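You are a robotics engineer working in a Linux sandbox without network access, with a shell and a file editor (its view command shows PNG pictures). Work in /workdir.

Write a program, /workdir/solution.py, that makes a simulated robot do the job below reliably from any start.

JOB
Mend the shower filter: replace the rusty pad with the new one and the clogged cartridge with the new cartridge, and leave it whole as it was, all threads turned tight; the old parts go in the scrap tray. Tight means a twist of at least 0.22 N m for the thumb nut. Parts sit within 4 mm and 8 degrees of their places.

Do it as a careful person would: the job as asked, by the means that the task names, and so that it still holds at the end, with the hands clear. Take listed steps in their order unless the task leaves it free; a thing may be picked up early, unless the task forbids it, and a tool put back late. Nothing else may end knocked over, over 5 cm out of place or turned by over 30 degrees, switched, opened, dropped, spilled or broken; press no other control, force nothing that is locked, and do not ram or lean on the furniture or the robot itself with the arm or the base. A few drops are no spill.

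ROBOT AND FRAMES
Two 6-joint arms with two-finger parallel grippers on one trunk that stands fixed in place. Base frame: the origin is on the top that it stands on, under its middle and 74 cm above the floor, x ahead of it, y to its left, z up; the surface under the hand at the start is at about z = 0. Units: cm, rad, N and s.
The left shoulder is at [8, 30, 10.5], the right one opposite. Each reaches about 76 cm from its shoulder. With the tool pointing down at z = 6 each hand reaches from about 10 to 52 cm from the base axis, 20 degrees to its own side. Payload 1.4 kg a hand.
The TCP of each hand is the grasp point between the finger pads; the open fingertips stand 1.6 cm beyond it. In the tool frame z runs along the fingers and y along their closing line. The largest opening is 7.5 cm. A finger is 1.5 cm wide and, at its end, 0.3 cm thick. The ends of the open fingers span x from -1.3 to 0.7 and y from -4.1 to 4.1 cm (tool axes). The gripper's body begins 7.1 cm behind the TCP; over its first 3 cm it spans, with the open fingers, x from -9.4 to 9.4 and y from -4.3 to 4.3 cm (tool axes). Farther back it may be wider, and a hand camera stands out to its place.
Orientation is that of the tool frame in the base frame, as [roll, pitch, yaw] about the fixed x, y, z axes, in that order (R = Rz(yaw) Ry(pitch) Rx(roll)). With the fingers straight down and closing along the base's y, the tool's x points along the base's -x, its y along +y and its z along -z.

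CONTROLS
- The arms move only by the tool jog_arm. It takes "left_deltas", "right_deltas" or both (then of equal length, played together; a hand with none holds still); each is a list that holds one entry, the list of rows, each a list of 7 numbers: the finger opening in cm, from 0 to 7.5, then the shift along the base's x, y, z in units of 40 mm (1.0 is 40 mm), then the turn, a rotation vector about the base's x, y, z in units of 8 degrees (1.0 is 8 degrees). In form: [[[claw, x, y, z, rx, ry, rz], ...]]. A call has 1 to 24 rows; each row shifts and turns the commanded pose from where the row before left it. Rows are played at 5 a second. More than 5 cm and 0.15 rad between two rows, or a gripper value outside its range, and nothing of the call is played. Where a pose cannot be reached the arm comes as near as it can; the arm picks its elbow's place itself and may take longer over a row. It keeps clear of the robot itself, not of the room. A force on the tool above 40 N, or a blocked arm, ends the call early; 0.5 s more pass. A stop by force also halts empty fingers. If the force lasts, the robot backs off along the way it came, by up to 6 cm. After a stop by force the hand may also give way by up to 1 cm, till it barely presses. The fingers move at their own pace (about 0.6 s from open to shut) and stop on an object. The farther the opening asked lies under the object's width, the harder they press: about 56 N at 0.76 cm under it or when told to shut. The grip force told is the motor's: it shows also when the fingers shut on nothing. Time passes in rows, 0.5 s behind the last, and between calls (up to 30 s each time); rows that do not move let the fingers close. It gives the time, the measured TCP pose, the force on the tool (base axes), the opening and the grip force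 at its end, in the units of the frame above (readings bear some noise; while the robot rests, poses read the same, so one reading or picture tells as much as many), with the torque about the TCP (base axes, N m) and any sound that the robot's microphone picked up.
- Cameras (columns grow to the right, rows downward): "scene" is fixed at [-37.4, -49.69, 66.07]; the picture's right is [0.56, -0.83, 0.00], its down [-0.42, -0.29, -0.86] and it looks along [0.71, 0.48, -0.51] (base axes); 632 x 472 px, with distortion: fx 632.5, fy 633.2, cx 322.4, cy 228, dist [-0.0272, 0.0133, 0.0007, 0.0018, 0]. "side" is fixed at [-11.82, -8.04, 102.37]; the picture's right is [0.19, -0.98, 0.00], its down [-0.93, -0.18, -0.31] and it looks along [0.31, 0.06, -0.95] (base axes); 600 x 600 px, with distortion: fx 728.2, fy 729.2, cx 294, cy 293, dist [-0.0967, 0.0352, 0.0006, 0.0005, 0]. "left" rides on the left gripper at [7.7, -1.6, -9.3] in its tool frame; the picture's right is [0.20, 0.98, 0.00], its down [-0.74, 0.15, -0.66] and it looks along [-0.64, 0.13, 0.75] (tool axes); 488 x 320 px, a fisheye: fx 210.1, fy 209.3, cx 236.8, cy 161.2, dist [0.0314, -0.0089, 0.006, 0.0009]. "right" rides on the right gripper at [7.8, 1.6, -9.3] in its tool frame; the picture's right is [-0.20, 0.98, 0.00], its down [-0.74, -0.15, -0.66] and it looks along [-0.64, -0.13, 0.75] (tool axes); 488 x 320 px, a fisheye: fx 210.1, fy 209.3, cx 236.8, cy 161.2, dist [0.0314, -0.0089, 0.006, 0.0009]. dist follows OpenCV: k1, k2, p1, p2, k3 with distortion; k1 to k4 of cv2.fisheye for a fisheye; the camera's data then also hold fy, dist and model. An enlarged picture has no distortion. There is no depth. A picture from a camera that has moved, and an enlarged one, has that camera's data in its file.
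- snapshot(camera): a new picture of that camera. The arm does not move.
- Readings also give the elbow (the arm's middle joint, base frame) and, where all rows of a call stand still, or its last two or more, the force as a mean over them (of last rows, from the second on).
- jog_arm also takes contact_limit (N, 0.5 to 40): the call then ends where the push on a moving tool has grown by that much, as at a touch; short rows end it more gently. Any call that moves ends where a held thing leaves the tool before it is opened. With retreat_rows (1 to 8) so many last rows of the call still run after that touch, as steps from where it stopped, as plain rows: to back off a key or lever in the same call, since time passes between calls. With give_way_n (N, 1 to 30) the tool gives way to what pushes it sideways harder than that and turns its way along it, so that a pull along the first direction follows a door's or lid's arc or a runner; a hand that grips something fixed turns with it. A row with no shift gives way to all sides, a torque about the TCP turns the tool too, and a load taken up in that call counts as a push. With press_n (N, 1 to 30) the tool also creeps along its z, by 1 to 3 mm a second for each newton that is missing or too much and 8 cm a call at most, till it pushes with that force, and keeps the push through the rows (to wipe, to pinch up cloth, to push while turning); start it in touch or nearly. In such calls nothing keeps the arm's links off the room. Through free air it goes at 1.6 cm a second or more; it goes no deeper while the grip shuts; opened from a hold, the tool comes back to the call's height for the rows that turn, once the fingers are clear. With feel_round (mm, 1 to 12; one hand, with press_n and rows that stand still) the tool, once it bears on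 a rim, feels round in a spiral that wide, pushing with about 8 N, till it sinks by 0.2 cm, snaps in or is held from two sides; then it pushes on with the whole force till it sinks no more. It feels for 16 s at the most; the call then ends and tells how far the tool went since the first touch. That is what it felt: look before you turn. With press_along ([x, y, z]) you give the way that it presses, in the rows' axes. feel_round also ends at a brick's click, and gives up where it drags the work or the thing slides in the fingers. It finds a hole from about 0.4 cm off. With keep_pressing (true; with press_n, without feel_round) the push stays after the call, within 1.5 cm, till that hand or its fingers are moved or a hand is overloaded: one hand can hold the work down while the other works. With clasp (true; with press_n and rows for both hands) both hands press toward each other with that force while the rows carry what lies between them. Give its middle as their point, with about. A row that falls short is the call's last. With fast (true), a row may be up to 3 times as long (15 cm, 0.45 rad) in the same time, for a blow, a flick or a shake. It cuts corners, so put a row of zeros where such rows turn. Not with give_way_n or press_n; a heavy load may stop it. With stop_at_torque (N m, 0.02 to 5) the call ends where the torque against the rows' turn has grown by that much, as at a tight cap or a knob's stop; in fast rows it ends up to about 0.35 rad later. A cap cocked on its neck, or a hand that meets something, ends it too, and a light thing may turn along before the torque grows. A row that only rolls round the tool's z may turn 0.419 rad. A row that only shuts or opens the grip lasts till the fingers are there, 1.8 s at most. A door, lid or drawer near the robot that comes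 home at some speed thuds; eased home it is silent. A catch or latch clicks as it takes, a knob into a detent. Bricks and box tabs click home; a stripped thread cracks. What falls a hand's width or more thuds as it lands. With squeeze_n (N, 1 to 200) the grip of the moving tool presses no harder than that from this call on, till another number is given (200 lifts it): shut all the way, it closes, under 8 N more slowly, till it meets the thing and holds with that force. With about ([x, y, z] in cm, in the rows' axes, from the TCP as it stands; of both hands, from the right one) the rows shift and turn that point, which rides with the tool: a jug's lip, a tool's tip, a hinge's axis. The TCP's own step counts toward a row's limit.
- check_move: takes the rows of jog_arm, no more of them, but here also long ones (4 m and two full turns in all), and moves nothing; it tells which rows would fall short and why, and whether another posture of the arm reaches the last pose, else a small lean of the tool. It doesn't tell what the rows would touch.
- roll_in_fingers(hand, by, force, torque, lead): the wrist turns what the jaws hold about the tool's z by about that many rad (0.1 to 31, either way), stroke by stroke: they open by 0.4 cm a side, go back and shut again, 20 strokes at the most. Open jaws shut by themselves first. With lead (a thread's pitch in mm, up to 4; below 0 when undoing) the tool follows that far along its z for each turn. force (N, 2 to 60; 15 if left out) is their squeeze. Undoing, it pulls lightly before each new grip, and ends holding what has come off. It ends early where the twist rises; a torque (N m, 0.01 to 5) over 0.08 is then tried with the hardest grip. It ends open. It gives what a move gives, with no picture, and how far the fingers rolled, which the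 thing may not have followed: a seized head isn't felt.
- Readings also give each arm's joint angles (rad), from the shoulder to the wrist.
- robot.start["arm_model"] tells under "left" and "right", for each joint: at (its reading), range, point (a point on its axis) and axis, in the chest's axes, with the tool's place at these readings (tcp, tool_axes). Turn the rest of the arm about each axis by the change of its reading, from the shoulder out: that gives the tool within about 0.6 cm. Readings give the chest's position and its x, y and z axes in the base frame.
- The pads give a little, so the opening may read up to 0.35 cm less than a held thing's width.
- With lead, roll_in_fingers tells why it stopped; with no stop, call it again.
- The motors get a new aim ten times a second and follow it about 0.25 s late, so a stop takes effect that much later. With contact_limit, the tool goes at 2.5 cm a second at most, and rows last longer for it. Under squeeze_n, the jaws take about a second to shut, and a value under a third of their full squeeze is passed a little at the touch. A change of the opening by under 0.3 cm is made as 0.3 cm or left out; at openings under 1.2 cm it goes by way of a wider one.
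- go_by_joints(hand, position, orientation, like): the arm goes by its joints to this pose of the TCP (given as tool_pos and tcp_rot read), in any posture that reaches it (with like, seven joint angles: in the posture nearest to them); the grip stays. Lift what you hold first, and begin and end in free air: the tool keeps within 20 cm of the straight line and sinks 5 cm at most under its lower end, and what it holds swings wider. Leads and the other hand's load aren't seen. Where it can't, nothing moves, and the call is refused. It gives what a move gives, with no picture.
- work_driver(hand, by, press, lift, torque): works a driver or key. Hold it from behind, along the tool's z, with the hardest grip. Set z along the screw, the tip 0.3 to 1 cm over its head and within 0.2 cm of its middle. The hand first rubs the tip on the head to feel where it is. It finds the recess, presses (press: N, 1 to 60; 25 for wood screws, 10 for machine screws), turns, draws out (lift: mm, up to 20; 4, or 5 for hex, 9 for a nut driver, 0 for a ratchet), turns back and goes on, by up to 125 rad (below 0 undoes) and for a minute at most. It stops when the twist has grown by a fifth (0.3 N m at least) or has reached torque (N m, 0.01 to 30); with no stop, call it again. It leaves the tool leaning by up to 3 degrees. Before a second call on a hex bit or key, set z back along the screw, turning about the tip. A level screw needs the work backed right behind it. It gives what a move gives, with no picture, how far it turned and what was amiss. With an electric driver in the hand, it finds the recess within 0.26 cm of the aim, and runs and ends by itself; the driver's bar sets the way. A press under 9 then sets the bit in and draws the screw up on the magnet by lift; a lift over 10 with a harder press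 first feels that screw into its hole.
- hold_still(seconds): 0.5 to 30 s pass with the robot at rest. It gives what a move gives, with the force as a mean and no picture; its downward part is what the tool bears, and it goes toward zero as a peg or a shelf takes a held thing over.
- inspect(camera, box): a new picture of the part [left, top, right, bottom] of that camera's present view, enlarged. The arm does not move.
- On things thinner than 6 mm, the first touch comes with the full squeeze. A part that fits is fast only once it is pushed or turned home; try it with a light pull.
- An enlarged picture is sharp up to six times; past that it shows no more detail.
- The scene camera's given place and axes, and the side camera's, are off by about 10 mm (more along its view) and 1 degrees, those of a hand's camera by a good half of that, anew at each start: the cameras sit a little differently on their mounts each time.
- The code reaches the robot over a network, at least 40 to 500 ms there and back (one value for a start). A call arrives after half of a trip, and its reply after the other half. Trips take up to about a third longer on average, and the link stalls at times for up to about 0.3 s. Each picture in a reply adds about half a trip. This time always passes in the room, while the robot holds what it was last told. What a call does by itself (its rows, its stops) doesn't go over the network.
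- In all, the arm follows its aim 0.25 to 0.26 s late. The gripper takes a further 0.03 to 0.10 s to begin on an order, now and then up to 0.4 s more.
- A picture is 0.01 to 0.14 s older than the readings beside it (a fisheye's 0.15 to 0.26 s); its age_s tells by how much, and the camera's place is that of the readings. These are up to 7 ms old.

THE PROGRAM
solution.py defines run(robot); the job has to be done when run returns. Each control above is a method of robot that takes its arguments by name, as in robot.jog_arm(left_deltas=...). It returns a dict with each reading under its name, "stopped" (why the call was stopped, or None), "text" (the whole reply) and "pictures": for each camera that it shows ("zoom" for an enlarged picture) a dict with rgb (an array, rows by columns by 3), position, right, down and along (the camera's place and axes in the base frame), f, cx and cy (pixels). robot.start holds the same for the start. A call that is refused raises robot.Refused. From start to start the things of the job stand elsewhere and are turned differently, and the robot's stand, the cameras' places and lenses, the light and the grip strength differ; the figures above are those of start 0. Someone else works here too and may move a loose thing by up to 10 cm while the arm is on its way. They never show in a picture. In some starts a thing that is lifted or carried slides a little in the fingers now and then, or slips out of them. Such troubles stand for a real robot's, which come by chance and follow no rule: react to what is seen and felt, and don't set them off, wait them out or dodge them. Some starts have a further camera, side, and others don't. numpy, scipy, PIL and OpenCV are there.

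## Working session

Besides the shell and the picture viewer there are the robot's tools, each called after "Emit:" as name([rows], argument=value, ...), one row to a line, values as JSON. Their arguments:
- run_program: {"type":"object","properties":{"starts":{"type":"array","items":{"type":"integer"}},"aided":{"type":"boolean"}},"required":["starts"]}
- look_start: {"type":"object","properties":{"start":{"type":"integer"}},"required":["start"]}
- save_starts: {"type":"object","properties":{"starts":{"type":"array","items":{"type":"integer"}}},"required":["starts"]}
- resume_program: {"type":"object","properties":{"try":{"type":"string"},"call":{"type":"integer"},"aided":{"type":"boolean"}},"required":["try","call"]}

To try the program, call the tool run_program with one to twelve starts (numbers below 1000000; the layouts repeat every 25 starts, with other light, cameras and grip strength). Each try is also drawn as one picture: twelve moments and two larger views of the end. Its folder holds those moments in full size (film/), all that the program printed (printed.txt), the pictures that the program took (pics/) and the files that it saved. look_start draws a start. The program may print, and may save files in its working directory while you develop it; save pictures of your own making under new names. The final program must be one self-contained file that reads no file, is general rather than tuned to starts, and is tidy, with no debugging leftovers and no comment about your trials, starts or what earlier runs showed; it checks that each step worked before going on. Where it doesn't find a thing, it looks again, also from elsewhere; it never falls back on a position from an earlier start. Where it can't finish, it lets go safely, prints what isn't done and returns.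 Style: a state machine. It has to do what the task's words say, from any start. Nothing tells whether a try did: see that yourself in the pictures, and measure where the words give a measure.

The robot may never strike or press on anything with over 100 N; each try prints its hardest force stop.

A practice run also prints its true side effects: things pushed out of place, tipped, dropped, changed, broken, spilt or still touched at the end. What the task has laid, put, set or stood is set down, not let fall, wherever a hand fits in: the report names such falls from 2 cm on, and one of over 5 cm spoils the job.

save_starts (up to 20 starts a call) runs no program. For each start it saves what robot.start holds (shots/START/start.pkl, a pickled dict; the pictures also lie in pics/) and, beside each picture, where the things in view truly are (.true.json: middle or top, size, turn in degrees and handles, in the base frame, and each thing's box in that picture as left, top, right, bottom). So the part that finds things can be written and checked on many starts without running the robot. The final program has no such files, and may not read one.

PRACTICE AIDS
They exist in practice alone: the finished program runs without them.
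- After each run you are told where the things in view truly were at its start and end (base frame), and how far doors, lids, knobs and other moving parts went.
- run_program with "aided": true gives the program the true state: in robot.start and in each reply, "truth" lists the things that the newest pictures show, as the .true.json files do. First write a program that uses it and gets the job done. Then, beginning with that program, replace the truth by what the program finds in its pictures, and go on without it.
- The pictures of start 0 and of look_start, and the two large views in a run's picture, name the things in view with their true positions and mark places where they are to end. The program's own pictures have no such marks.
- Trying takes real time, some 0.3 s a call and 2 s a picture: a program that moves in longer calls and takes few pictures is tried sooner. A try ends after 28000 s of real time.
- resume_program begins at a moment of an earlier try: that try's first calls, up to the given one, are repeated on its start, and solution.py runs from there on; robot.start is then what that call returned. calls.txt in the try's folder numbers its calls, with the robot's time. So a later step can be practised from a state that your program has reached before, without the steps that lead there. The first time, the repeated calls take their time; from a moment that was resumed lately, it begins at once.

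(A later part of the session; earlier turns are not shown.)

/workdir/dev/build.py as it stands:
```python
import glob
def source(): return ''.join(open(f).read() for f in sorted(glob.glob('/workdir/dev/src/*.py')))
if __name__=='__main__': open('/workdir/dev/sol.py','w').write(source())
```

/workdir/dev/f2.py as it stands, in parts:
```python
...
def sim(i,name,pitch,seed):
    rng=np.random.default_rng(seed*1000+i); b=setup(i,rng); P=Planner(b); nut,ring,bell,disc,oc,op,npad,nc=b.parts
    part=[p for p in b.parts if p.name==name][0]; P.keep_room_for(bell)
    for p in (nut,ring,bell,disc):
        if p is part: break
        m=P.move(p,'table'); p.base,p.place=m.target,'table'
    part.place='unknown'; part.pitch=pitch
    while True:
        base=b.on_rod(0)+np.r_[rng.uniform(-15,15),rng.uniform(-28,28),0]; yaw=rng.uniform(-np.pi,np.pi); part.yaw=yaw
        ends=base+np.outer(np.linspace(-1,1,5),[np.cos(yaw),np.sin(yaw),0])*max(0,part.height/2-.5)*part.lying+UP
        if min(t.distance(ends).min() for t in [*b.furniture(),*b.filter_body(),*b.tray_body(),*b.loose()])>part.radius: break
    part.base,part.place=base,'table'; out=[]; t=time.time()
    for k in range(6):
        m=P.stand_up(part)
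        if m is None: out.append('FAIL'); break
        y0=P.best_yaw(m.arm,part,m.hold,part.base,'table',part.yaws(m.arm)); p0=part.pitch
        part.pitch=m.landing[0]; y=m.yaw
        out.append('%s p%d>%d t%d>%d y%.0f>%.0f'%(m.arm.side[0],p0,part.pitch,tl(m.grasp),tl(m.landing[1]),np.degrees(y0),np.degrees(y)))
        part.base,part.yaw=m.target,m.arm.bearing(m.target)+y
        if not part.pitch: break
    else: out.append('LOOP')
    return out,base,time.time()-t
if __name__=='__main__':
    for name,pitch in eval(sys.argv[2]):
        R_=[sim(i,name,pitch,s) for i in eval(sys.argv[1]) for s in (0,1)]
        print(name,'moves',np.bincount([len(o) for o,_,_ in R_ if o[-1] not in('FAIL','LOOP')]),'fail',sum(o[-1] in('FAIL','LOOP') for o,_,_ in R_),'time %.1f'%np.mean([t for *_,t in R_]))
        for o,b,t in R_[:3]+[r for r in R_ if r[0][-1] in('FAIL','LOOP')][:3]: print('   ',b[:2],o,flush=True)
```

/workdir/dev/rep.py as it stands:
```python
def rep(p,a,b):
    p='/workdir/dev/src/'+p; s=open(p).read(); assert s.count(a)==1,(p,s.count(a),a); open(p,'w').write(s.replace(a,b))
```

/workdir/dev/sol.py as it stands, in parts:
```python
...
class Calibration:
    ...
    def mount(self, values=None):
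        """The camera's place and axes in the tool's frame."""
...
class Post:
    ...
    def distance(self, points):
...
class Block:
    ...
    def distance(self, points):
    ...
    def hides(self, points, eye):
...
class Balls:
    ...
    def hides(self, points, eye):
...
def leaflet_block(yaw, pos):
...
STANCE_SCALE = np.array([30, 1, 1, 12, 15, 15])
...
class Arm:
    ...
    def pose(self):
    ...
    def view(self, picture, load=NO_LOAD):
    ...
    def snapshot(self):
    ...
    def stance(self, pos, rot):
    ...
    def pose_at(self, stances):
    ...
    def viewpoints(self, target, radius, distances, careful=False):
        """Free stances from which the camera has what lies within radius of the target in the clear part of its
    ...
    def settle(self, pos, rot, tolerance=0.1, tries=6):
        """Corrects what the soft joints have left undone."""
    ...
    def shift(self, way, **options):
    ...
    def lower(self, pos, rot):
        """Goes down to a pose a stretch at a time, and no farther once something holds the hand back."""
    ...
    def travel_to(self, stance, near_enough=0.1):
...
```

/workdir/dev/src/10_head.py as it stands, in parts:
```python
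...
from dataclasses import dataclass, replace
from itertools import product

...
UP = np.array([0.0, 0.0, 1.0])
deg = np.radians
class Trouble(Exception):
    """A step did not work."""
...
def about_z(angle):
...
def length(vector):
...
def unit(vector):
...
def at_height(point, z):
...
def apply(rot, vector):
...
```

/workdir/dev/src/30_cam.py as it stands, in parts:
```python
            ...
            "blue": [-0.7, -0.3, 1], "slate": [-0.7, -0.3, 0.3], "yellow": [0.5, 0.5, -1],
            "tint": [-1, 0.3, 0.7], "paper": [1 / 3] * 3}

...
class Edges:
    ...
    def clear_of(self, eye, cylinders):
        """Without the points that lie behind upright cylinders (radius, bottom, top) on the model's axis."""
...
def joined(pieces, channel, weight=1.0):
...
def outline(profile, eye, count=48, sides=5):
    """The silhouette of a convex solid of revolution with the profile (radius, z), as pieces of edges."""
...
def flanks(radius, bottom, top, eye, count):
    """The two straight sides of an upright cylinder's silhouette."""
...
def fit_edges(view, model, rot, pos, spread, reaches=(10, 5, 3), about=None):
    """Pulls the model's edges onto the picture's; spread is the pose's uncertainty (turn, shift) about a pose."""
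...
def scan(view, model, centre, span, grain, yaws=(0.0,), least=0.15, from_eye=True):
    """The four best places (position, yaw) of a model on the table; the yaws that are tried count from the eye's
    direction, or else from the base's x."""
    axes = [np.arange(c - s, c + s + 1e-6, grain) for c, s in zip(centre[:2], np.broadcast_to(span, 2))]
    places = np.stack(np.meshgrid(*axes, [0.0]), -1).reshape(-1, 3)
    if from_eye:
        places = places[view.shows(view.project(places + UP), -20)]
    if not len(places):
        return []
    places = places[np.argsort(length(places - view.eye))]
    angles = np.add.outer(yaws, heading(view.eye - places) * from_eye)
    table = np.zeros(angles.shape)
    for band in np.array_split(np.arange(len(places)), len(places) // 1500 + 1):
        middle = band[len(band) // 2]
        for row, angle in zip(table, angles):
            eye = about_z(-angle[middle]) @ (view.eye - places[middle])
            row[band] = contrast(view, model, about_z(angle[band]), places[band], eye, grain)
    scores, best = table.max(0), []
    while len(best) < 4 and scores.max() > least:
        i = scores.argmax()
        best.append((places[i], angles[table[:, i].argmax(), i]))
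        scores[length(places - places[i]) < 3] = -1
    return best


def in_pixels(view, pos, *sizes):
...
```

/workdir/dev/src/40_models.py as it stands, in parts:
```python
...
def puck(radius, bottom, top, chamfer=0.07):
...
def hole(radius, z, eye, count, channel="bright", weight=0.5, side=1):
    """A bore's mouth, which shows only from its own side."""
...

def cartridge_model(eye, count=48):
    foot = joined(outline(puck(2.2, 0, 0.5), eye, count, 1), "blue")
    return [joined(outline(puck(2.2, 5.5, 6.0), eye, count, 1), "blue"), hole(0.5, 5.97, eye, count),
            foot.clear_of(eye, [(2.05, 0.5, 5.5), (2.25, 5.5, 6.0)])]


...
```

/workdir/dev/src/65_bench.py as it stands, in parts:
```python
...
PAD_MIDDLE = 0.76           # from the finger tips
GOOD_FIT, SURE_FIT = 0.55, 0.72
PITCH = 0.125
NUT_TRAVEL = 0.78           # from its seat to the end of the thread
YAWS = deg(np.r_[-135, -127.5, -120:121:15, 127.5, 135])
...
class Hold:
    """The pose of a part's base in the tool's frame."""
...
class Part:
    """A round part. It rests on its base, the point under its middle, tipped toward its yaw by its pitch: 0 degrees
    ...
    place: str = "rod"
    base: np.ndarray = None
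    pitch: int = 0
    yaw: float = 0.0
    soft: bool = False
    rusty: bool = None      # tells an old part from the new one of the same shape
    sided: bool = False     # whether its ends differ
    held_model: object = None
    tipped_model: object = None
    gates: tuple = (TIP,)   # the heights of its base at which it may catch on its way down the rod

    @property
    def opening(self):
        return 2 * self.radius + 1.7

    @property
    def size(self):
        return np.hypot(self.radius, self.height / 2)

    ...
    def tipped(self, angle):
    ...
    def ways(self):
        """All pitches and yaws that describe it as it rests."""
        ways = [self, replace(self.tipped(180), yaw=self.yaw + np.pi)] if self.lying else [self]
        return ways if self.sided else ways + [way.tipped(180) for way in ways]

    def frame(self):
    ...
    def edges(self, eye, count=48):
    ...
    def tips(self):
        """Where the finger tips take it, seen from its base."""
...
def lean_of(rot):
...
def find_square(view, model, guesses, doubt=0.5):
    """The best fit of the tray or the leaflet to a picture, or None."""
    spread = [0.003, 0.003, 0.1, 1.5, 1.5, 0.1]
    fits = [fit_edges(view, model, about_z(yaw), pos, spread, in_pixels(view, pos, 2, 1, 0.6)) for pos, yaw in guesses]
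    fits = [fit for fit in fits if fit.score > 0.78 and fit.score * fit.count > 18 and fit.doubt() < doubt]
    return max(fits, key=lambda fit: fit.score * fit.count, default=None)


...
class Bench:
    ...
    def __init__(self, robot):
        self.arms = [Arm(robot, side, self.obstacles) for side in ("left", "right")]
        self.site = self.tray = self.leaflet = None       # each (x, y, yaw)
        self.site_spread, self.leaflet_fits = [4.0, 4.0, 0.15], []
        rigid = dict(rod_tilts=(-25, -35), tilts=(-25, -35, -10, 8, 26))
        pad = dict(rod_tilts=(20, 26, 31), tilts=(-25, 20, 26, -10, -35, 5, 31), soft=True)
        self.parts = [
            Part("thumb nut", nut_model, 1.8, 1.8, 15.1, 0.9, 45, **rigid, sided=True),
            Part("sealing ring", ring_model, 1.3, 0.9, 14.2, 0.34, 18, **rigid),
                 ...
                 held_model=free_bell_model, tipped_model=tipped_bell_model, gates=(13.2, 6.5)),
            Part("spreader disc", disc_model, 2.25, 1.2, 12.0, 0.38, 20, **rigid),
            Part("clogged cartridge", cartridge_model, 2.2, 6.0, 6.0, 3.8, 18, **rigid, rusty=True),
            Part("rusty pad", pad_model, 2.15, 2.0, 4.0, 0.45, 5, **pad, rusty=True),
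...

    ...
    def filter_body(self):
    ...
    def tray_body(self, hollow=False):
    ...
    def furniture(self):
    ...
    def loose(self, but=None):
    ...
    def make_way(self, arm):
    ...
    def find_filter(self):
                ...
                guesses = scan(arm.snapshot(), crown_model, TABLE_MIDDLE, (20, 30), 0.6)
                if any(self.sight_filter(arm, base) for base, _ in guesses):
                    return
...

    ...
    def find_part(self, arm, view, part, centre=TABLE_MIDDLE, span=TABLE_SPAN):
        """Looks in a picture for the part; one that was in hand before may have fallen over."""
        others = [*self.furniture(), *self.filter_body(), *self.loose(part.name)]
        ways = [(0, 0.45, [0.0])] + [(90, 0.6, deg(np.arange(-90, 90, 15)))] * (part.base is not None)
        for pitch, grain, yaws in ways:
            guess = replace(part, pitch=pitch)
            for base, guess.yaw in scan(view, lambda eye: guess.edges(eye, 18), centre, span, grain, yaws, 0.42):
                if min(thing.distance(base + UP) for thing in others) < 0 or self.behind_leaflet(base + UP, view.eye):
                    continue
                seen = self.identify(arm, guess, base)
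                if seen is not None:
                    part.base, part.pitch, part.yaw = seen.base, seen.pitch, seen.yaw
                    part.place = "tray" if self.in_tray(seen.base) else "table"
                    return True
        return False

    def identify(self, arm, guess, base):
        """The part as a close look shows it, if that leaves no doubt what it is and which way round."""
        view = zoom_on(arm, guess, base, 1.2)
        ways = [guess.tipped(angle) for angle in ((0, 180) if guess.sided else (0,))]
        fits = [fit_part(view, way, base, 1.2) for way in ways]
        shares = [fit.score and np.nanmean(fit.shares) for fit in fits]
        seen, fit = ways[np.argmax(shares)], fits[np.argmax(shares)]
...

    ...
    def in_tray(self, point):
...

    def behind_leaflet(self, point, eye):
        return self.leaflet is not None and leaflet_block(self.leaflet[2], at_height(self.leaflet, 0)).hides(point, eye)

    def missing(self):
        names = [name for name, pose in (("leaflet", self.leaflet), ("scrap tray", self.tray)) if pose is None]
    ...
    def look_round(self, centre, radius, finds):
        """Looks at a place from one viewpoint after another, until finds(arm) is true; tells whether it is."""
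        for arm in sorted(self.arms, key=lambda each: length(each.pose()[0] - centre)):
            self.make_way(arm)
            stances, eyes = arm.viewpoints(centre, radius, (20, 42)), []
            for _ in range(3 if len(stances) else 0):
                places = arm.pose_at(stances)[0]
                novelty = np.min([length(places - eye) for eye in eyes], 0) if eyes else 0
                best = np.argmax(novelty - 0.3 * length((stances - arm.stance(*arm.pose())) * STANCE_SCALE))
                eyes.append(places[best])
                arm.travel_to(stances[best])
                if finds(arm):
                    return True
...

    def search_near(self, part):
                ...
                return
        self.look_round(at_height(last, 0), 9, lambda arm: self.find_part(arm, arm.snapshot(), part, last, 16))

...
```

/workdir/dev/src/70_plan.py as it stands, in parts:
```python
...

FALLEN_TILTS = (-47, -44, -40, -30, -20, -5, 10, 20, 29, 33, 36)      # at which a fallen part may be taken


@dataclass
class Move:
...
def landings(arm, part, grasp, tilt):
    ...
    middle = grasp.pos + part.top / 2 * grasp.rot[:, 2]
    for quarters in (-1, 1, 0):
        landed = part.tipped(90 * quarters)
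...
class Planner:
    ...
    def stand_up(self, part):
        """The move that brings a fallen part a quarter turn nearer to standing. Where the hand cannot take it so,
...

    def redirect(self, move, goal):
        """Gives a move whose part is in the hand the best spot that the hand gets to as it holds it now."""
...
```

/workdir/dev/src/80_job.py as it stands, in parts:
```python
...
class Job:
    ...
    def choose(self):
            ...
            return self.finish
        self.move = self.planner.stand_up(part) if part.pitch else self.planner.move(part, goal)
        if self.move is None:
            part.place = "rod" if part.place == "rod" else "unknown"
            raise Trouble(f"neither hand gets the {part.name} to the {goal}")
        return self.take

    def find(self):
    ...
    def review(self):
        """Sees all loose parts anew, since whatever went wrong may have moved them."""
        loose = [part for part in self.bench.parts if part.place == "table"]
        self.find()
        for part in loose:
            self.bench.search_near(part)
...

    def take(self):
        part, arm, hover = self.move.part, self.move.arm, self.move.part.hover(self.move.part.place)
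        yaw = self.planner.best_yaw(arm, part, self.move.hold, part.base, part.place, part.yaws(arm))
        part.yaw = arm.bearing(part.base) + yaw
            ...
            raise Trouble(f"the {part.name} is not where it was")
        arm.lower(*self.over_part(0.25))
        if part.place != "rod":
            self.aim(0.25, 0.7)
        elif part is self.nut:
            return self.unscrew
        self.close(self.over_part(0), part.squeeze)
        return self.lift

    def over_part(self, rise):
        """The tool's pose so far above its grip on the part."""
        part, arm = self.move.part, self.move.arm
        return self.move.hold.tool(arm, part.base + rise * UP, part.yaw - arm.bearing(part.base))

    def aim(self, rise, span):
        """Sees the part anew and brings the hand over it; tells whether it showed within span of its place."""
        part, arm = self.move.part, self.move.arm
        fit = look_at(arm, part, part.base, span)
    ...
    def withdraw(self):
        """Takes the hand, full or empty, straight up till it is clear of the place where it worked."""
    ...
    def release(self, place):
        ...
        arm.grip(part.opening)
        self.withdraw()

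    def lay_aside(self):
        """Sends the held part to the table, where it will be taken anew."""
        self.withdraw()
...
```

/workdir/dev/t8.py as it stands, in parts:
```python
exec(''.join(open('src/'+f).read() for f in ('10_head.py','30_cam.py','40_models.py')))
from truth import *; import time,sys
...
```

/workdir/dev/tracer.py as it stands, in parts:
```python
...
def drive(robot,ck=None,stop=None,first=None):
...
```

View /workdir/view/a.png

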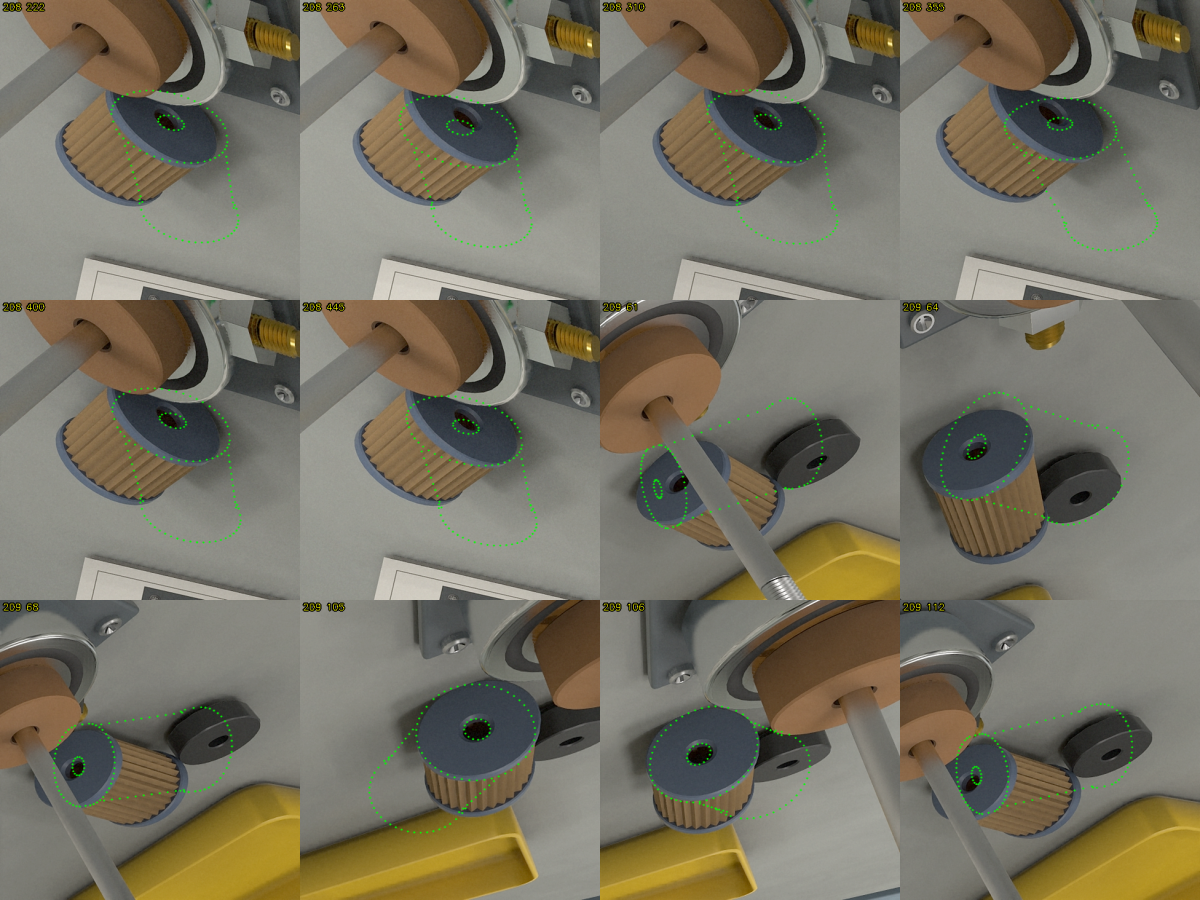

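```bash
cd /workdir/dev; cat > /tmp/p1.py <<'EOF'
import sys; sys.path.insert(0,'/workdir/dev')
from rep import rep
rep('10_head.py','from itertools import product','from itertools import islice, product')
rep('30_cam.py','''            "tint": [-1, 0.3, 0.7], "paper": [1 / 3] * 3}''','''            "rust": [1, 0, -1], "tint": [-1, 0.3, 0.7], "paper": [1 / 3] * 3}''')
rep('30_cam.py','''    """The four best places (position, yaw) of a model on the table; the yaws that are tried count from the eye's
    direction, or else from the base's x."""''','''    """Yields the likely places (position, yaw) of a model on the table, the best first; the yaws that are tried count
    from the eye's direction, or else from the base's x."""''')
rep('30_cam.py','''    if not len(places):
        return []
    places = places[np.argsort''','''    if not len(places):
        return
    places = places[np.argsort''')
rep('30_cam.py','''    scores, best = table.max(0), []
    while len(best) < 4 and scores.max() > least:
        i = scores.argmax()
        best.append((places[i], angles[table[:, i].argmax(), i]))
        scores[length(places - places[i]) < 3] = -1
    return best
''','''    scores = table.max(0)
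    while scores.max() > least:
        i = scores.argmax()
        yield places[i], angles[table[:, i].argmax(), i]
        scores[length(places - places[i]) < 3] = -1
''')
rep('40_models.py','''def cartridge_model(eye, count=48):
    foot = joined(outline(puck(2.2, 0, 0.5), eye, count, 1), "blue")
    return [joined(outline(puck(2.2, 5.5, 6.0), eye, count, 1), "blue"), hole(0.5, 5.97, eye, count),
            foot.clear_of(eye, [(2.05, 0.5, 5.5), (2.25, 5.5, 6.0)])]
''','''def cartridge_model(eye, count=48, caps="blue"):
    foot = joined(outline(puck(2.2, 0, 0.5), eye, count, 1), caps)
    return [joined(outline(puck(2.2, 5.5, 6.0), eye, count, 1), caps), hole(0.5, 5.97, eye, count),
            foot.clear_of(eye, [(2.05, 0.5, 5.5), (2.25, 5.5, 6.0)])]


def clogged_cartridge_model(eye, count=48):
    """From afar its dull caps tell less than its brown wall."""
    wall = joined(flanks(2.05, 0.6, 5.4, eye, count // 4), "rust")
    return [*cartridge_model(eye, count, "slate"), wall.clear_of(eye, [(2.25, 5.5, 6.0)])]
''')
rep('65_bench.py','''    tipped_model: object = None
''','''    tipped_model: object = None
    rough_model: object = None
''')
rep('65_bench.py','''            Part("clogged cartridge", cartridge_model, 2.2, 6.0, 6.0, 3.8, 18, **rigid, rusty=True),''','''            Part("clogged cartridge", cartridge_model, 2.2, 6.0, 6.0, 3.8, 18, **rigid, rusty=True,
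                 rough_model=clogged_cartridge_model),''')
rep('65_bench.py','''    fits = [fit_edges(view, model, about_z(yaw), pos, spread, in_pixels(view, pos, 2, 1, 0.6)) for pos, yaw in guesses]
''','''    fits = [fit_edges(view, model, about_z(yaw), pos, spread, in_pixels(view, pos, 2, 1, 0.6))
            for pos, yaw in islice(guesses, GUESSES)]
''')
rep('65_bench.py','''GOOD_FIT, SURE_FIT = 0.55, 0.72
''','''GOOD_FIT, SURE_FIT = 0.55, 0.72
GUESSES = 4                 # how many of a picture's likely places get a close look
''')
rep('65_bench.py','for base, _ in guesses):','for base, _ in islice(guesses, GUESSES)):')
rep('65_bench.py','''        others = [*self.furniture(), *self.filter_body(), *self.loose(part.name)]
        ways = [(0, 0.45, [0.0])] + [(90, 0.6, deg(np.arange(-90, 90, 15)))] * (part.base is not None)
        for pitch, grain, yaws in ways:
            guess = replace(part, pitch=pitch)
            for base, guess.yaw in scan(view, lambda eye: guess.edges(eye, 18), centre, span, grain, yaws, 0.42):
                if min(thing.distance(base + UP) for thing in others) < 0 or self.behind_leaflet(base + UP, view.eye):
                    continue
                seen = self.identify(arm, guess, base)
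                if seen is not None:
                    part.base, part.pitch, part.yaw = seen.base, seen.pitch, seen.yaw
                    part.place = "tray" if self.in_tray(seen.base) else "table"
                    return True
        return False
''','''        ways = [(0, 0.45, [0.0])] + [(90, 0.6, deg(np.arange(-90, 90, 15)))] * (part.base is not None)
        for pitch, grain, yaws in ways:
            rough = replace(part, pitch=pitch, model=part.rough_model or part.model)
            guesses = scan(view, lambda eye: rough.edges(eye, 18), centre, span, grain, yaws, 0.42)
            for base, yaw in islice((each for each in guesses if self.in_sight(rough, each[0], view.eye)), GUESSES):
                seen = self.identify(arm, replace(part, pitch=pitch, yaw=yaw), base)
                if seen is not None:
                    part.base, part.pitch, part.yaw = seen.base, seen.pitch, seen.yaw
                    part.place = "tray" if self.in_tray(seen.base) else "table"
                    return True
        return False

    def in_sight(self, part, base, eye):
        """Whether nothing else is known to stand on base, or to hide the part there from the eye."""
        sight = np.linspace(base + part.top / 2 * UP, eye, 60)
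        return all(thing.distance(base + UP) > 0 and thing.distance(sight).min() > -0.6
                   for thing in [*self.furniture(), *self.filter_body(), *self.loose(part.name)])
''')
rep('65_bench.py','''    def behind_leaflet(self, point, eye):
        return self.leaflet is not None and leaflet_block(self.leaflet[2], at_height(self.leaflet, 0)).hides(point, eye)

''','')
rep('65_bench.py','''        for arm in sorted(self.arms, key=lambda each: length(each.pose()[0] - centre)):
            self.make_way(arm)
            stances, eyes = arm.viewpoints(centre, radius, (20, 42)), []
            for _ in range(3 if len(stances) else 0):
                places = arm.pose_at(stances)[0]
                novelty = np.min([length(places - eye) for eye in eyes], 0) if eyes else 0
                best = np.argmax(novelty - 0.3 * length((stances - arm.stance(*arm.pose())) * STANCE_SCALE))
                eyes.append(places[best])
                arm.travel_to(stances[best])
''','''        for arm in sorted(self.arms, key=lambda each: length(each.foot - centre)):
            self.make_way(arm)
            stances, used = arm.viewpoints(centre, radius, (20, 42)), []
            for _ in range(3 if len(stances) else 0):
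                pos, rot = arm.pose_at(stances)
                eyes = pos + apply(rot, arm.calibration.mount()[0])
                novelty = cdist(eyes, eyes[used]).min(1) if used else 0
                way = length((stances - arm.stance(*arm.pose())) * STANCE_SCALE)
                used.append(np.argmax(novelty - 0.2 * way - 0.6 * length(eyes[:, :2] - centre[:2])))
                arm.travel_to(stances[used[-1]])
''')
rep('65_bench.py','arm.snapshot(), part, last, 16))','arm.snapshot(), part, last, 24))')
rep('65_bench.py','''        ways = [self, replace(self.tipped(180), yaw=self.yaw + np.pi)] if self.lying else [self]
        return ways if self.sided else ways + [way.tipped(180) for way in ways]
''','''        if not self.lying:
            return [self]
        ways = [self, replace(self.tipped(180), yaw=self.yaw + np.pi)]
        return ways if self.sided else ways + [way.tipped(180) for way in ways]
''')
rep('70_plan.py','''    for quarters in (-1, 1, 0):''','''    for quarters in (-1, 1, 0) if part.pitch else (0,):''')
rep('70_plan.py','''    def redirect(self, move, goal):''','''    def roll(self, part):
        """The move in which one finger of the open hand rolls a lying part away from what it lies against."""
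        bench, options = self.bench, []
        things = [*bench.furniture(), *bench.filter_body(), *bench.tray_body(hollow=True), *bench.loose(part.name)]
        for arm, way, tilt, side, level in product(bench.arms, part.ways()[:2], (-35, -20, 0, 20), (-1, 1), (0.6, 0.8)):
            way = replace(way, grip=way.height / 2 - PAD_MIDDLE)
            grasp, across = way.hold(tilt), side * about_z(way.yaw)[:, 1]
            hold = Hold(grasp.rot, grasp.pos - grasp.rot @ [0, side * 0.5, level * way.top - way.tips()[2]])
            bases = way.base + np.outer([0, 0.5, 1], ROLL * across)
            ease = self.ease(arm, way, hold, bases, way.place, yaws=way.yaws(arm)).min()
            room = np.min([thing.distance(bases + 0.5 * UP) for thing in things], 0)
            if np.isfinite(ease) and room[1] > room[0]:
                options.append((ease + min(room[2], 6) - 5 * level, way, Move(part, arm, hold, hold, "table", bases[2])))
        if not options:
            return None
        _, way, move = max(options, key=lambda option: option[0])
        part.pitch, part.yaw = way.pitch, way.yaw
        return move

    def redirect(self, move, goal):''')
rep('70_plan.py','''# at which a fallen part may be taken
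''','''# at which a fallen part may be taken
ROLL = 4.0                                                            # how far the hand goes to roll one free
''')
rep('80_job.py','''        self.move = self.planner.stand_up(part) if part.pitch else self.planner.move(part, goal)
        if self.move is None:
            part.place = "rod" if part.place == "rod" else "unknown"
            raise Trouble(f"neither hand gets the {part.name} to the {goal}")
        return self.take
''','''        if not part.pitch:
            self.move = self.planner.move(part, goal)
        if self.move is None and part.place != "rod":
            self.move = self.planner.stand_up(part)
        if self.move is not None:
            return self.take
        self.move = self.planner.roll(part) if part.lying else None
        if self.move is not None:
            return self.roll
        part.place = "rod" if part.place == "rod" else "unknown"
        raise Trouble(f"neither hand gets the {part.name} to the {goal}")
''')
rep('80_job.py','''    def take(self):
        part, arm, hover = self.move.part, self.move.arm, self.move.part.hover(self.move.part.place)
''','''    def approach(self):
        """Brings the open hand down round the part."""
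        part, arm, hover = self.move.part, self.move.arm, self.move.part.hover(self.move.part.place)
''')
rep('80_job.py','''        arm.lower(*self.over_part(0.25))
        if part.place != "rod":
''','''        arm.lower(*self.over_part(0.25))

    def roll(self):
        part, arm, way = self.move.part, self.move.arm, self.move.target - self.move.part.base
        self.approach()
        arm.settle(*self.over_part(0), 0.14, 2)
        arm.shift(way, step=0.3, rest=4)
        arm.shift(-0.7 * unit(way), step=0.3)
        self.release("unknown")
        return self.review

    def take(self):
        part = self.move.part
        self.approach()
        if part.place != "rod":
''')
EOF
python3 /tmp/p1.py && python3 build.py; cat e1.py; for r in 208 209 210 207; do echo == $r; ls /workdir/runs/039_start$r | grep -E 'recover|find' | head -4; grep -E 'DROPPED|!!' /workdir/runs/039_start$r/log.txt | head -6; done
```

```text
import tracer; from tracer import *
def rows_to(arm,pos,rot,frm=None):
    q=arm.posture(arm.stance(pos,rot)); p1,r1=arm.chain.walk(q)[:2]; p0,r0=arm.chain.walk(arm.q if frm is None else frm)[:2]
    return [float(arm.claw),*map(float,(p1-p0)/4),*map(float,turn_of(r1@r0.T)/deg(8))],q
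def go(robot,ck,fn):
    LOG.clear(); harness.VIEWS.clear()
    J,name=pickle.load(open(ck,'rb')); P=J.robot; P.attach(robot); upgrade(J); tracer.P=P; tracer.JOB=J
    try: fn(J,P)
    except Exception: both(traceback.format_exc())
    finally: dump(P)
def foot(J,P):
    m=J.move; arm=m.arm; part=m.part; B=J.bench
    B.make_way(arm); arm.grip(part.opening)
    for tilt,yaw in ((20,-15),(-10,None)):
        m.hold=part.hold(tilt)
        y=deg(yaw) if yaw is not None else J.planner.best_yaw(arm,part,m.hold,part.base,'table')
        part.yaw=arm.bearing(part.base)+y
        arm.travel(*J.over_part(5.0))
        rows=[];q=None
        for h in (4,3,2,1,0):
            r,q=rows_to(arm,*J.over_part(h),q); rows.append(r)
            print('h',h,'gap',arm.gap(q,B.furniture()),'self',arm.gap(q,[]),'margin',arm.chain.margin(q),q)
        print(tilt,np.degrees(y),P.check_move(**{arm.side+'_deltas':[rows]})['text'])
        for h in np.arange(4.5,-.1,-.5):
            s=arm.line(*J.over_part(h),rest=2); off=arm.pose()[0]-J.over_part(h)[0]
            print(h,'off',off,'F',arm.force,'T',arm.torque,s)
            if s or off[2]>.6: break
        cv2.imwrite('foot%d.png'%tilt,P.inspect(camera='scene',box=[250,200,620,470])['pictures']['zoom']['rgb'][...,::-1])
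        arm.line(*J.over_part(5))
    B.go(arm,LOOKOUTS[0])
def slides(J,P):
    B=J.bench; nut,ring,bell,disc,oc,op,npad,nc=B.parts
    for part,trials in ((bell,[(2.7,0,0),(1.5,0.7,0),(3.3,0,12)]),(nc,[(1.0,0,0),(1.4,0.0,0),(0.6,0.7,-10)]),(disc,[(.45,.5,0)]),(nut,[(.5,.4,0)])):
        for dz,dx,dt in trials:
            m=J.move=J.planner.move(part,'rod'); arm=m.arm; nominal=m.grasp; tilt=round(tl(nominal)); home=part.base.copy()
            true=replace(part,grip=part.grip+dz).hold(tilt+dt); true.pos=true.pos+dx*true.rot[:,0]
            m.hold=true; J.take(); J.lift(); true=m.hold
            m.hold=nominal; m.yaw=J.planner.best_yaw(arm,part,nominal,B.on_rod(part.seat),'rod'); poses=J.planner.beside_rod(m); m.hold=true
            for k,(pos,rot) in enumerate(poses):
                try: arm.travel(pos+(dz if k==len(poses)-1 else 0)*UP,rot)
                except Trouble as e: print(e); continue
                shot(arm,part,nominal,true,P,'beside%d'%k)
            m.goal,m.target='table',at_height(home,0)
            m.yaw=J.planner.best_yaw(arm,part,true,m.target,'table'); J.hover_over_target(); shot(arm,part,nominal,true,P,'table')
            meas=J.measure; J.measure=lambda: False; J.set_down(); del J.measure
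            if part.place=='unknown': J.find()
def shot(arm,part,nominal,true,P,tag):
    pos,rot=arm.pose(); fr=rot@nominal.rot; base=pos+rot@nominal.pos; above=part.top-part.tips()[2]
    v=arm.zoom(base+(part.top-above*.7)/2*fr[:,2],1.2*part.size+0.8+.35*above)
    keep(v,'slid',name=part.name,hold=(nominal.rot,nominal.pos),true=(true.rot,true.pos),pose=(pos,rot),width=arm.width,where=tag,truth={a:dict(t) for a,t in P.truth.items()})
    print('shot',part.name,tag,tinfo(part.name,pos+rot@(true.pos+part.top/2*true.rot[:,2])))
== 208
ck_0244_recover.pkl
ck_0283_recover.pkl
ck_0334_find.pkl
ck_0334_recover.pkl
DROPPED spreader disc from [23. 22.  6.]
!! 244 set_down: dropped
DROPPED clogged cartridge from [33. 27. 13.]
!! 283 set_down: dropped
!! 334 review: not to be seen: clogged cartridge
!! 387 find: not to be seen: clogged cartridge
== 209
ck_0295_recover.pkl
ck_0352_find.pkl
ck_0352_recover.pkl
ck_0407_find.pkl
DROPPED clogged cartridge from [30. 12. 13.]
!! 295 set_down: dropped
!! 352 review: not to be seen: clogged cartridge
!! 407 find: not to be seen: clogged cartridge
DROPPED clogged cartridge from [13. 12.  6.]
!! 473 set_down: dropped
== 210
ck_0287_recover.pkl
ck_0396_find.pkl
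ck_0439_find.pkl
ck_0491_recover.pkl
DROPPED filter bell from [25.  2. 17.]
!! 287 set_down: dropped
DROPPED clogged cartridge from [29. 10. 13.]
!! 491 set_down: dropped
!! 543 review: not to be seen: clogged cartridge
!! 597 find: not to be seen: clogged cartridge
== 207
ck_0165_recover.pkl
ck_0184_recover.pkl
ck_0214_recover.pkl
DROPPED thumb nut from [ 36. -30.   6.]
!! 165 set_down: dropped
DROPPED sealing ring from [ 20. -14.  16.]
!! 184 set_down: dropped
DROPPED filter bell from [ 40. -10.   7.]
!! 214 set_down: dropped
```

```bash
cd /workdir/dev; cat > /tmp/p2.py <<'EOF'
import sys; sys.path.insert(0,'/workdir/dev')
from rep import rep
rep('80_job.py','''        self.withdraw()
        self.move = None
        return self.review
''','''        self.withdraw()
        return self.review
''')
rep('80_job.py','''        loose = [part for part in self.bench.parts if part.place == "table"]
        self.find()
''','''        self.move, loose = None, [part for part in self.bench.parts if part.place == "table"]
        self.find()
''')
EOF
python3 /tmp/p2.py; python3 build.py
cat > rs <<'EOF'
#!/bin/bash
# rs run ckname stop-expression
cat > /workdir/solution.py <<EOT
import sys; sys.path.insert(0,'/workdir/dev')
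import tracer
def run(robot): tracer.drive(robot, ck='/workdir/runs/$1/$2.pkl', stop=lambda j,n: $3)
EOT
EOF
chmod +x rs; ./rs 039_start209 ck_0295_recover "j.scrap[0].place=='tray' or j.setbacks>4"; head -3 /workdir/runs/039_start209/calls.txt
```

```text
1 2.8 s jog_arm
2 2.8 s inspect
3 5.7 s jog_arm
```

Emit:
resume_program(try="039_start209", call=295, aided=true)

```text
start 209: the program ran to its end; ended at 710 s after 136 calls; force stops 0; side effects: none; picture: runs/040_start209/film.png
truly, at the start (base frame, cm): new pad middle [35.1, -27.5, 1.0], turned 91.0 degrees; new cartridge middle [24.1, -13.2, 3.0], turned -97.0 degrees; spreader disc middle [23.5, 5.0, 12.6], turned -90.0 degrees; filter bell middle [23.5, 5.0, 9.1], turned -90.0 degrees; sealing ring middle [23.5, 5.0, 14.6], turned -90.0 degrees; thumb nut middle [23.5, 5.0, 16.0], turned -90.0 degrees; rusty pad middle [23.5, 5.0, 5.0], turned -90.0 degrees; clogged cartridge middle [23.5, 5.0, 9.0], turned -90.0 degrees; scrap tray top [30.3, 38.8, 0.4], turned -81.0 degrees; scrap tray middle [30.3, 38.8, 1.5], turned -81.0 degrees; leaflet middle [49.1, 1.3, 13.3], turned -84.0 degrees
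truly, at the end (base frame, cm): new pad middle [35.1, -27.5, 1.0], turned 91.0 degrees; new cartridge middle [24.1, -13.2, 3.0], turned -97.0 degrees; spreader disc middle [43.7, -35.6, 0.6], turned -163.0 degrees; filter bell middle [26.0, -42.0, 5.1], turned 142.0 degrees; thumb nut middle [22.1, 21.6, 0.9], turned 4.0 degrees; rusty pad middle [23.5, 5.0, 5.0], turned -90.0 degrees; clogged cartridge middle [33.3, 39.4, 3.4], turned -70.0 degrees; scrap tray top [30.3, 38.8, 0.4], turned -81.0 degrees; scrap tray middle [30.3, 38.8, 1.5], turned -81.0 degrees; leaflet middle [49.5, 1.3, 13.3], turned -85.0 degrees
end: calls 431 t 710.4 real 167 cpu 13 setbacks 1
```

```bash
cd /workdir/dev; ./lg 040_start209 recover 60
```

```text
[295 t530] recover
[296 t531] review
 snap l (-37,27,15,112,21) v0
 look l clogged cartridge v1 0.13/54 NONE | true [26.3 18.1 2.1] tilt 90 err [-1.53 -9.32 0.81]
 look l clogged cartridge p90 v2 0.79/97 at [25.12 18.32 -0.16] moved [-0.43 -0.2 -0.16] yaw -87 | true [26.3 18.1 2.1] tilt 90 err [-1.18 0.22 -0.06]
 rusty clogged cartridge True
 snap l (-27,16,14,114,13) v3
 look l thumb nut v4 0.49/67 NONE | true [22.3 21.6 0.9] tilt 0 err [-1.4 0.13 -0.19]
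 look l thumb nut p180 v5 0.39/66 NONE | true [22.3 21.6 0.9] tilt 0 err [-1.41 0.22 0. ]
 look l thumb nut v6 0.14/70 NONE | true [22.3 21.6 0.9] tilt 0 err [0.43 23.33 0.26]
 look l thumb nut p180 v7 0.16/70 NONE | true [22.3 21.6 0.9] tilt 0 err [0.41 24.17 0.11]
 look l thumb nut v8 0.13/71 NONE | true [22.3 21.6 0.9] tilt 0 err [13.02 9.41 -0.02]
 look l thumb nut p180 v9 0.07/71 NONE | true [22.3 21.6 0.9] tilt 0 err [13.43 10.12 0.04]
 look l thumb nut p90 v10 0.29/56 NONE | true [22.3 21.6 0.9] tilt 0 err [15.31 0.84 0.91]
 look l thumb nut p-90 v11 0.30/56 NONE | true [22.3 21.6 0.9] tilt 0 err [17.71 0.77 0.98]
 look l thumb nut p90 v12 0.14/56 NONE | true [22.3 21.6 0.9] tilt 0 err [-1.67 -0.23 0.69]
 look l thumb nut p-90 v13 0.12/56 NONE | true [22.3 21.6 0.9] tilt 0 err [-2.02 -0.45 0.58]
 look l thumb nut p90 v14 0.21/56 NONE | true [22.3 21.6 0.9] tilt 0 err [0.04 22.27 0.81]
 look l thumb nut p-90 v15 0.23/56 NONE | true [22.3 21.6 0.9] tilt 0 err [-0.45 22.17 0.81]
 look l thumb nut p90 v16 0.34/56 NONE | true [22.3 21.6 0.9] tilt 0 err [18.01 1.34 0.84]
 look l thumb nut p-90 v17 0.32/56 NONE | true [22.3 21.6 0.9] tilt 0 err [18.16 0.86 0.83]
 snap l (7,27,17,98,19) v18
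 look l thumb nut v19 0.65/71 at [20.71 21.89 0.22] moved [-0.4 -0.09 0.22] | true [22.3 21.6 0.9] tilt 0 err [-1.59 0.29 0.22]
 look l thumb nut p180 v20 0.50/70 NONE | true [22.3 21.6 0.9] tilt 0 err [-1.73 0.23 0.51]
 snap r (45,31,19,108,20) v21
 look r sealing ring v22 0.78/68 at [32.57 -6.94 -0.22] moved [0.14 0.16 -0.22] | true [33.6 -7.3 0.5] tilt 0 err [-1.03 0.36 -0.27]
 snap r (-17,23,17,111,22) v23
 look r filter bell v24 0.51/80 NONE | true [26. -42. 5.1] tilt 0 err [-0.49 0.47 -0.08]
 look r filter bell p180 v25 0.25/63 NONE | true [26. -42. 5.1] tilt 0 err [-0.74 0.15 -0.15]
 snap r (-67,23,14,75,-25) v26
 look r filter bell v27 0.89/66 at [25.05 -41.91 -0.43] moved [0.35 0.15 -0.43] | true [26. -42. 5.1] tilt 0 err [-0.95 0.09 -0.43]
 look r filter bell p180 v28 0.59/58 at [24.76 -42.05 -0.16] moved [0.06 0.02 -0.16] | true [26. -42. 5.1] tilt 0 err [-1.24 -0.05 -0.16]
 snap r (-13,31,15,-100,22) v29
 look r spreader disc v30 0.93/58 at [42.63 -34.89 -0.42] moved [-0.15 -0.04 -0.42] | true [43.7 -35.6 0.6] tilt 0 err [-1.07 0.71 -0.42]
 snap r (0,32,16,-100,16) v31
 look r new pad v32 1.00/64 at [33.97 -27.25 -0.1 ] moved [-0. -0.31 -0.1 ] | true [35.1 -27.5 1. ] tilt 0 err [-1.13 0.25 -0.1 ]
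 rusty new pad False
 snap r (29,28,17,-112,16) v33
 look r new cartridge v34 0.85/87 at [22.9 -13.28 -0.14] moved [-0.43 0.02 -0.14] | true [24.1 -13.2 3. ] tilt 0 err [-1.2 -0.08 -0.14]
 rusty new cartridge False
[332 t574] take clogged cartridge left table>table [11.5 -10.5 0. ] tilt -20 pitch 90>90 tilt2 -20
 look l clogged cartridge p90 v35 0.84/92 at [25.14 18.22 -0.01] moved [0.03 -0.14 0.15] yaw -87 | true [26.3 18.1 2.1] tilt 90 err [-1.16 0.12 0.09]
 look l clogged cartridge p90 v36 0.58/90 at [25.13 18.19 -0.05] moved [-0.02 0.01 -0.03] yaw -86 | true [26.3 18.1 2.1] tilt 90 err [-1.17 0.09 0.05]
[343 t593] lift
[345 t596] set_down
 lowered, off [-0. 0.04 0.07] F [0.3 -0.8 -0.1] w 4.23
 touch True base [11.45 -10.4 0.35] F [-0.6 -0.5 0.4] w 4.23
 look l clogged cartridge p90 v37 0.85/92 at [11.27 -10.14 0.1 ] moved [-0.18 0.26 -0.25] yaw -172 | true [12.2 -10. 2.2] tilt 90 err [-0.93 -0.14 0.1 ]
[363 t615] take clogged cartridge left table>table [8. -10.5 0. ] tilt -40 pitch -90>0 tilt2 50
 look l clogged cartridge p-90 v38 0.77/90 at [11.38 -10.06 0.13] moved [0.12 0.08 0.03] yaw -173 | true [12.2 -10. 2.2] tilt 90 err [-0.82 -0.06 0.13]
 look l clogged cartridge p-90 v39 0.85/74 at [11.18 -10.1 0.17] moved [-0.19 -0.04 0.04] yaw -173 | true [12.2 -10. 2.2] tilt 90 err [-1.02 -0.1 0.17]
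[374 t628] lift
[376 t632] set_down
 lowered, off [0.04 0.07 0.38] F [-0.3 0.2 -0.8] w 4.26
 touch True base [7.97 -10.77 -0.07] F [-0.3 -0.2 0.1] w 4.26
[395 t654] find
 snap r (63,18,14,41,-8) v40
 look r clogged cartridge v41 0.85/84 at [7.98 -9.99 0.28] moved [-0.28 0.47 0.28] | true [8.8 -10.3 3.1] tilt 179 err [-0.82 0.31 0.18]
 rusty clogged cartridge True
[400 t666] take clogged cartridge left table>tray [32.06 39.42 0.4 ] tilt -35 
```

```bash
cd /workdir/dev; ls /workdir/runs/039_start209 | grep -E 'recover'; grep -E 'DROPPED|!!' /workdir/runs/039_start209/log.txt | head -12; grep -E "look . clogged.* at " /workdir/runs/039_start209/log.txt | tail -1;  ./rs 039_start209 ck_0473_recover "j.scrap[0].place=='tray' or j.setbacks>7"
```

```text
ck_0295_recover.pkl
ck_0352_recover.pkl
ck_0407_recover.pkl
ck_0473_recover.pkl
ck_0511_recover.pkl
ck_0547_recover.pkl
ck_0564_recover.pkl
ck_0571_recover.pkl
ck_0577_recover.pkl
ck_0580_recover.pkl
ck_0583_recover.pkl
DROPPED clogged cartridge from [30. 12. 13.]
!! 295 set_down: dropped
!! 352 review: not to be seen: clogged cartridge
!! 407 find: not to be seen: clogged cartridge
DROPPED clogged cartridge from [13. 12.  6.]
!! 473 set_down: dropped
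DROPPED clogged cartridge from [24. 16.  6.]
!! 511 set_down: dropped
!! 547 choose: neither hand gets the clogged cartridge to the tray
!! 564 choose: neither hand gets the clogged cartridge to the tray
!! 571 choose: neither hand gets the clogged cartridge to the tray
!! 577 choose: neither hand gets the clogged cartridge to the tray
   look l clogged cartridge p90 v230 0.74/96 at [31.09 28.98 -0.34] moved [ 0.27  0.37 -0.34] yaw -7  | true [32.7 28.8  2.1] tilt 90 err [-1.61  0.18 -0.24]
```

```bash
cd /workdir/dev; ./rs 039_start209 ck_0547_recover "j.scrap[0].place=='tray'"; sed -i 's/^import tracer/import tracer; tracer.MAXSET=9/' ../solution.py
```

```text
(no output)
```

Emit:
resume_program(try="039_start209", call=547, aided=true)

```text
start 209: the program ran to its end; ended at 1060 s after 110 calls; force stops 0; side effects: none; picture: runs/041_start209/film.png
truly, at the start (base frame, cm): new pad middle [35.1, -27.5, 1.0], turned 91.0 degrees; new cartridge middle [24.1, -13.2, 3.0], turned -97.0 degrees; spreader disc middle [23.5, 5.0, 12.6], turned -90.0 degrees; filter bell middle [23.5, 5.0, 9.1], turned -90.0 degrees; sealing ring middle [23.5, 5.0, 14.6], turned -90.0 degrees; thumb nut middle [23.5, 5.0, 16.0], turned -90.0 degrees; rusty pad middle [23.5, 5.0, 5.0], turned -90.0 degrees; clogged cartridge middle [23.5, 5.0, 9.0], turned -90.0 degrees; scrap tray top [30.3, 38.8, 0.4], turned -81.0 degrees; scrap tray middle [30.3, 38.8, 1.5], turned -81.0 degrees; leaflet middle [49.1, 1.3, 13.3], turned -84.0 degrees
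truly, at the end (base frame, cm): new pad middle [35.1, -27.5, 1.0], turned 91.0 degrees; new cartridge middle [24.1, -13.2, 3.0], turned -97.0 degrees; spreader disc middle [43.7, -35.6, 0.6], turned -163.0 degrees; filter bell middle [26.0, -42.0, 5.1], turned 142.0 degrees; sealing ring middle [33.6, -7.3, 0.5], turned -70.0 degrees; thumb nut middle [22.1, 21.6, 0.9], turned 1.0 degrees; rusty pad middle [23.5, 5.0, 5.0], turned -90.0 degrees; clogged cartridge middle [33.8, 39.6, 3.4], turned -161.0 degrees; scrap tray top [30.3, 38.9, 0.4], turned -81.0 degrees; scrap tray middle [30.3, 38.9, 1.5], turned -81.0 degrees; leaflet middle [49.5, 1.3, 13.3], turned -85.0 degrees
end: calls 657 t 1059.6 real 113 cpu 13 setbacks 6
```

```bash
cd /workdir/dev; ./lg 041_start209 recover 40 'snap|rusty|NONE'
```

```text
[547 t906] recover
[547 t906] find
 look l clogged cartridge p90 v1 0.85/79 at [31.57 28.73 -0.26] moved [-0.07 0.07 -0.26] yaw 174 | true [32.7 28.8 2.1] tilt 90 err [-1.13 -0.07 -0.16]
[551 t915] roll
 look l clogged cartridge p-90 v2 0.69/96 at [31.33 28.92 -0.28] moved [-0.19 0.18 -0.02] yaw -6 | true [32.7 28.8 2.1] tilt 90 err [-1.37 0.12 -0.18]
 shift [-0.39 -3.98 0. ] did [-0.46 -3.84 0.01] F [-1.13 0.61 -0.37]
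 shift [0.07 0.7 -0. ] did [0.14 0.52 0.03] F [0. 0. -0.5]
[564 t939] review
 look l clogged cartridge p90 v4 0.75/79 at [31.08 25.85 -0.34] moved [-0.49 -0.33 -0.34] yaw 175 | true [32.4 25.8 2.1] tilt 90 err [-1.32 0.05 -0.24]
 look l thumb nut v6 0.76/66 at [20.89 21.54 0.16] moved [-0.06 -0.1 0.16] | true [22.1 21.6 0.9] tilt 0 err [-1.21 -0.06 0.16]
 look l thumb nut p180 v7 0.81/52 at [20.66 21.39 0.41] moved [-0.29 -0.26 0.41] LEAN 12 | true [22.1 21.6 0.9] tilt 0 err [-1.44 -0.21 0.41]
 look l thumb nut v19 0.96/71 at [20.76 21.44 0.28] moved [-0.19 0.24 0.28] | true [22.1 21.6 0.9] tilt 0 err [-1.34 -0.16 0.28]
 look l thumb nut p180 v20 0.75/71 at [20.79 21.44 0.74] moved [-0.16 0.25 0.74] | true [22.1 21.6 0.9] tilt 0 err [-1.31 -0.16 0.74]
 look r sealing ring v22 0.81/68 at [32.41 -6.9 -0.16] moved [0.35 -0.2 -0.16] | true [33.6 -7.3 0.5] tilt 0 err [-1.19 0.4 -0.21]
 look r filter bell v24 0.82/84 at [25.27 -41.87 0.28] moved [-0.01 0.39 0.28] | true [26. -42. 5.1] tilt 0 err [-0.73 0.13 0.28]
 look r spreader disc v27 0.80/51 at [42.93 -35.12 -0.29] moved [-0.21 0.26 -0.29] | true [43.7 -35.6 0.6] tilt 0 err [-0.77 0.48 -0.29]
 look r new pad v29 1.00/64 at [34.24 -27.33 -0.07] moved [0.2 0.46 -0.07] | true [35.1 -27.5 1. ] tilt 0 err [-0.86 0.17 -0.07]
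 look r new cartridge v31 0.95/86 at [23.22 -12.96 -0.04] moved [-0.19 -0.08 -0.04] | true [24.1 -13.2 3. ] tilt 0 err [-0.88 0.24 -0.04]
[594 t974] take clogged cartridge left table>table [11.5 7. 0. ] tilt -40 pitch -90>0 tilt2 50
 look l clogged cartridge p-90 v32 0.84/89 at [30.93 25.91 -0.21] moved [-0.17 0.06 0.13] yaw -4 | true [32.4 25.8 2.1] tilt 90 err [-1.47 0.11 -0.11]
 look l clogged cartridge p-90 v33 0.89/72 at [31.14 25.9 -0.15] moved [0.15 -0. 0.06] yaw -4 | true [32.4 25.8 2.1] tilt 90 err [-1.26 0.1 -0.05]
[606 t996] lift
[608 t1000] set_down
 lowered, off [0.03 -0.04 -0.11] F [0.1 0.5 -0.1] w 4.23
 touch True base [11.69 6.93 0.01] F [-0.3 0.4 -1.9] w 4.23
[625 t1023] find
 look l clogged cartridge v35 0.80/92 at [12.29 6.82 0.2 ] moved [-0.6 -0.41 0.2 ] | true [13.4 7.2 3. ] tilt 0 err [-1.11 -0.38 0.2 ]
[628 t1028] take clogged cartridge left table>tray [32.06 39.42 0.4 ] tilt -25 
 look l clogged cartridge v36 0.81/90 at [12.33 6.9 0.12] moved [-0.02 0.02 -0.08] | true [13.4 7.2 3. ] tilt 0 err [-1.07 -0.3 0.12]
 look l clogged cartridge v37 0.72/93 at [12.37 6.89 0.2 ] moved [-0.02 -0.06 0.08] | true [13.4 7.2 3. ] tilt 0 err [-1.03 -0.31 0.2 ]
[638 t1038] lift
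[640 t1041] set_down
 tray_shift [-0.03 0.12 0. ]
 hand l clogged cartridge v40 0.83/83 shift [0.17 0.01 0.01] turn [0.62 -1.68] w 4.26 | true [33.4 39.4 8. ] tilt 1 err [-1.26 0.16 -0.03]
 lowered, off [-0.02 0.06 0.05] F [0.1 0.2 0.5] w 4.26
 touch True base [32.46 39.84 0.35] F [-0.4 -0.3 -0.6] w 4.23
 look l clogged cartridge v41 0.87/91 at [32.31 39.86 0.21] moved [-0.16 0.02 -0.13] | true [33.8 39.6 3.4] tilt 0 err [-1.49 0.26 -0.19]
end: calls 657 t 1059.6 real 113 cpu 13 setbacks 6
```

```bash
cd /workdir/dev; cat > /tmp/p3.py <<'EOF'
import sys; sys.path.insert(0,'/workdir/dev')
from rep import rep
rep('65_bench.py','shares = [fit.score and np.nanmean(fit.shares) for fit in fits]','shares = [fit.score and np.nanmean(fit.shares) - lean_of(fit.rot) / 2 for fit in fits]')
EOF
python3 /tmp/p3.py; python3 build.py; cp dropsol.py ../solution.py; cat ../solution.py; df -h /workdir | tail -1
```

```text
import sys; sys.path.insert(0,'/workdir/dev')
import tracer
def run(robot): tracer.dropping(robot)
/dev/vda        252G  7.1G   75G   9% /
```

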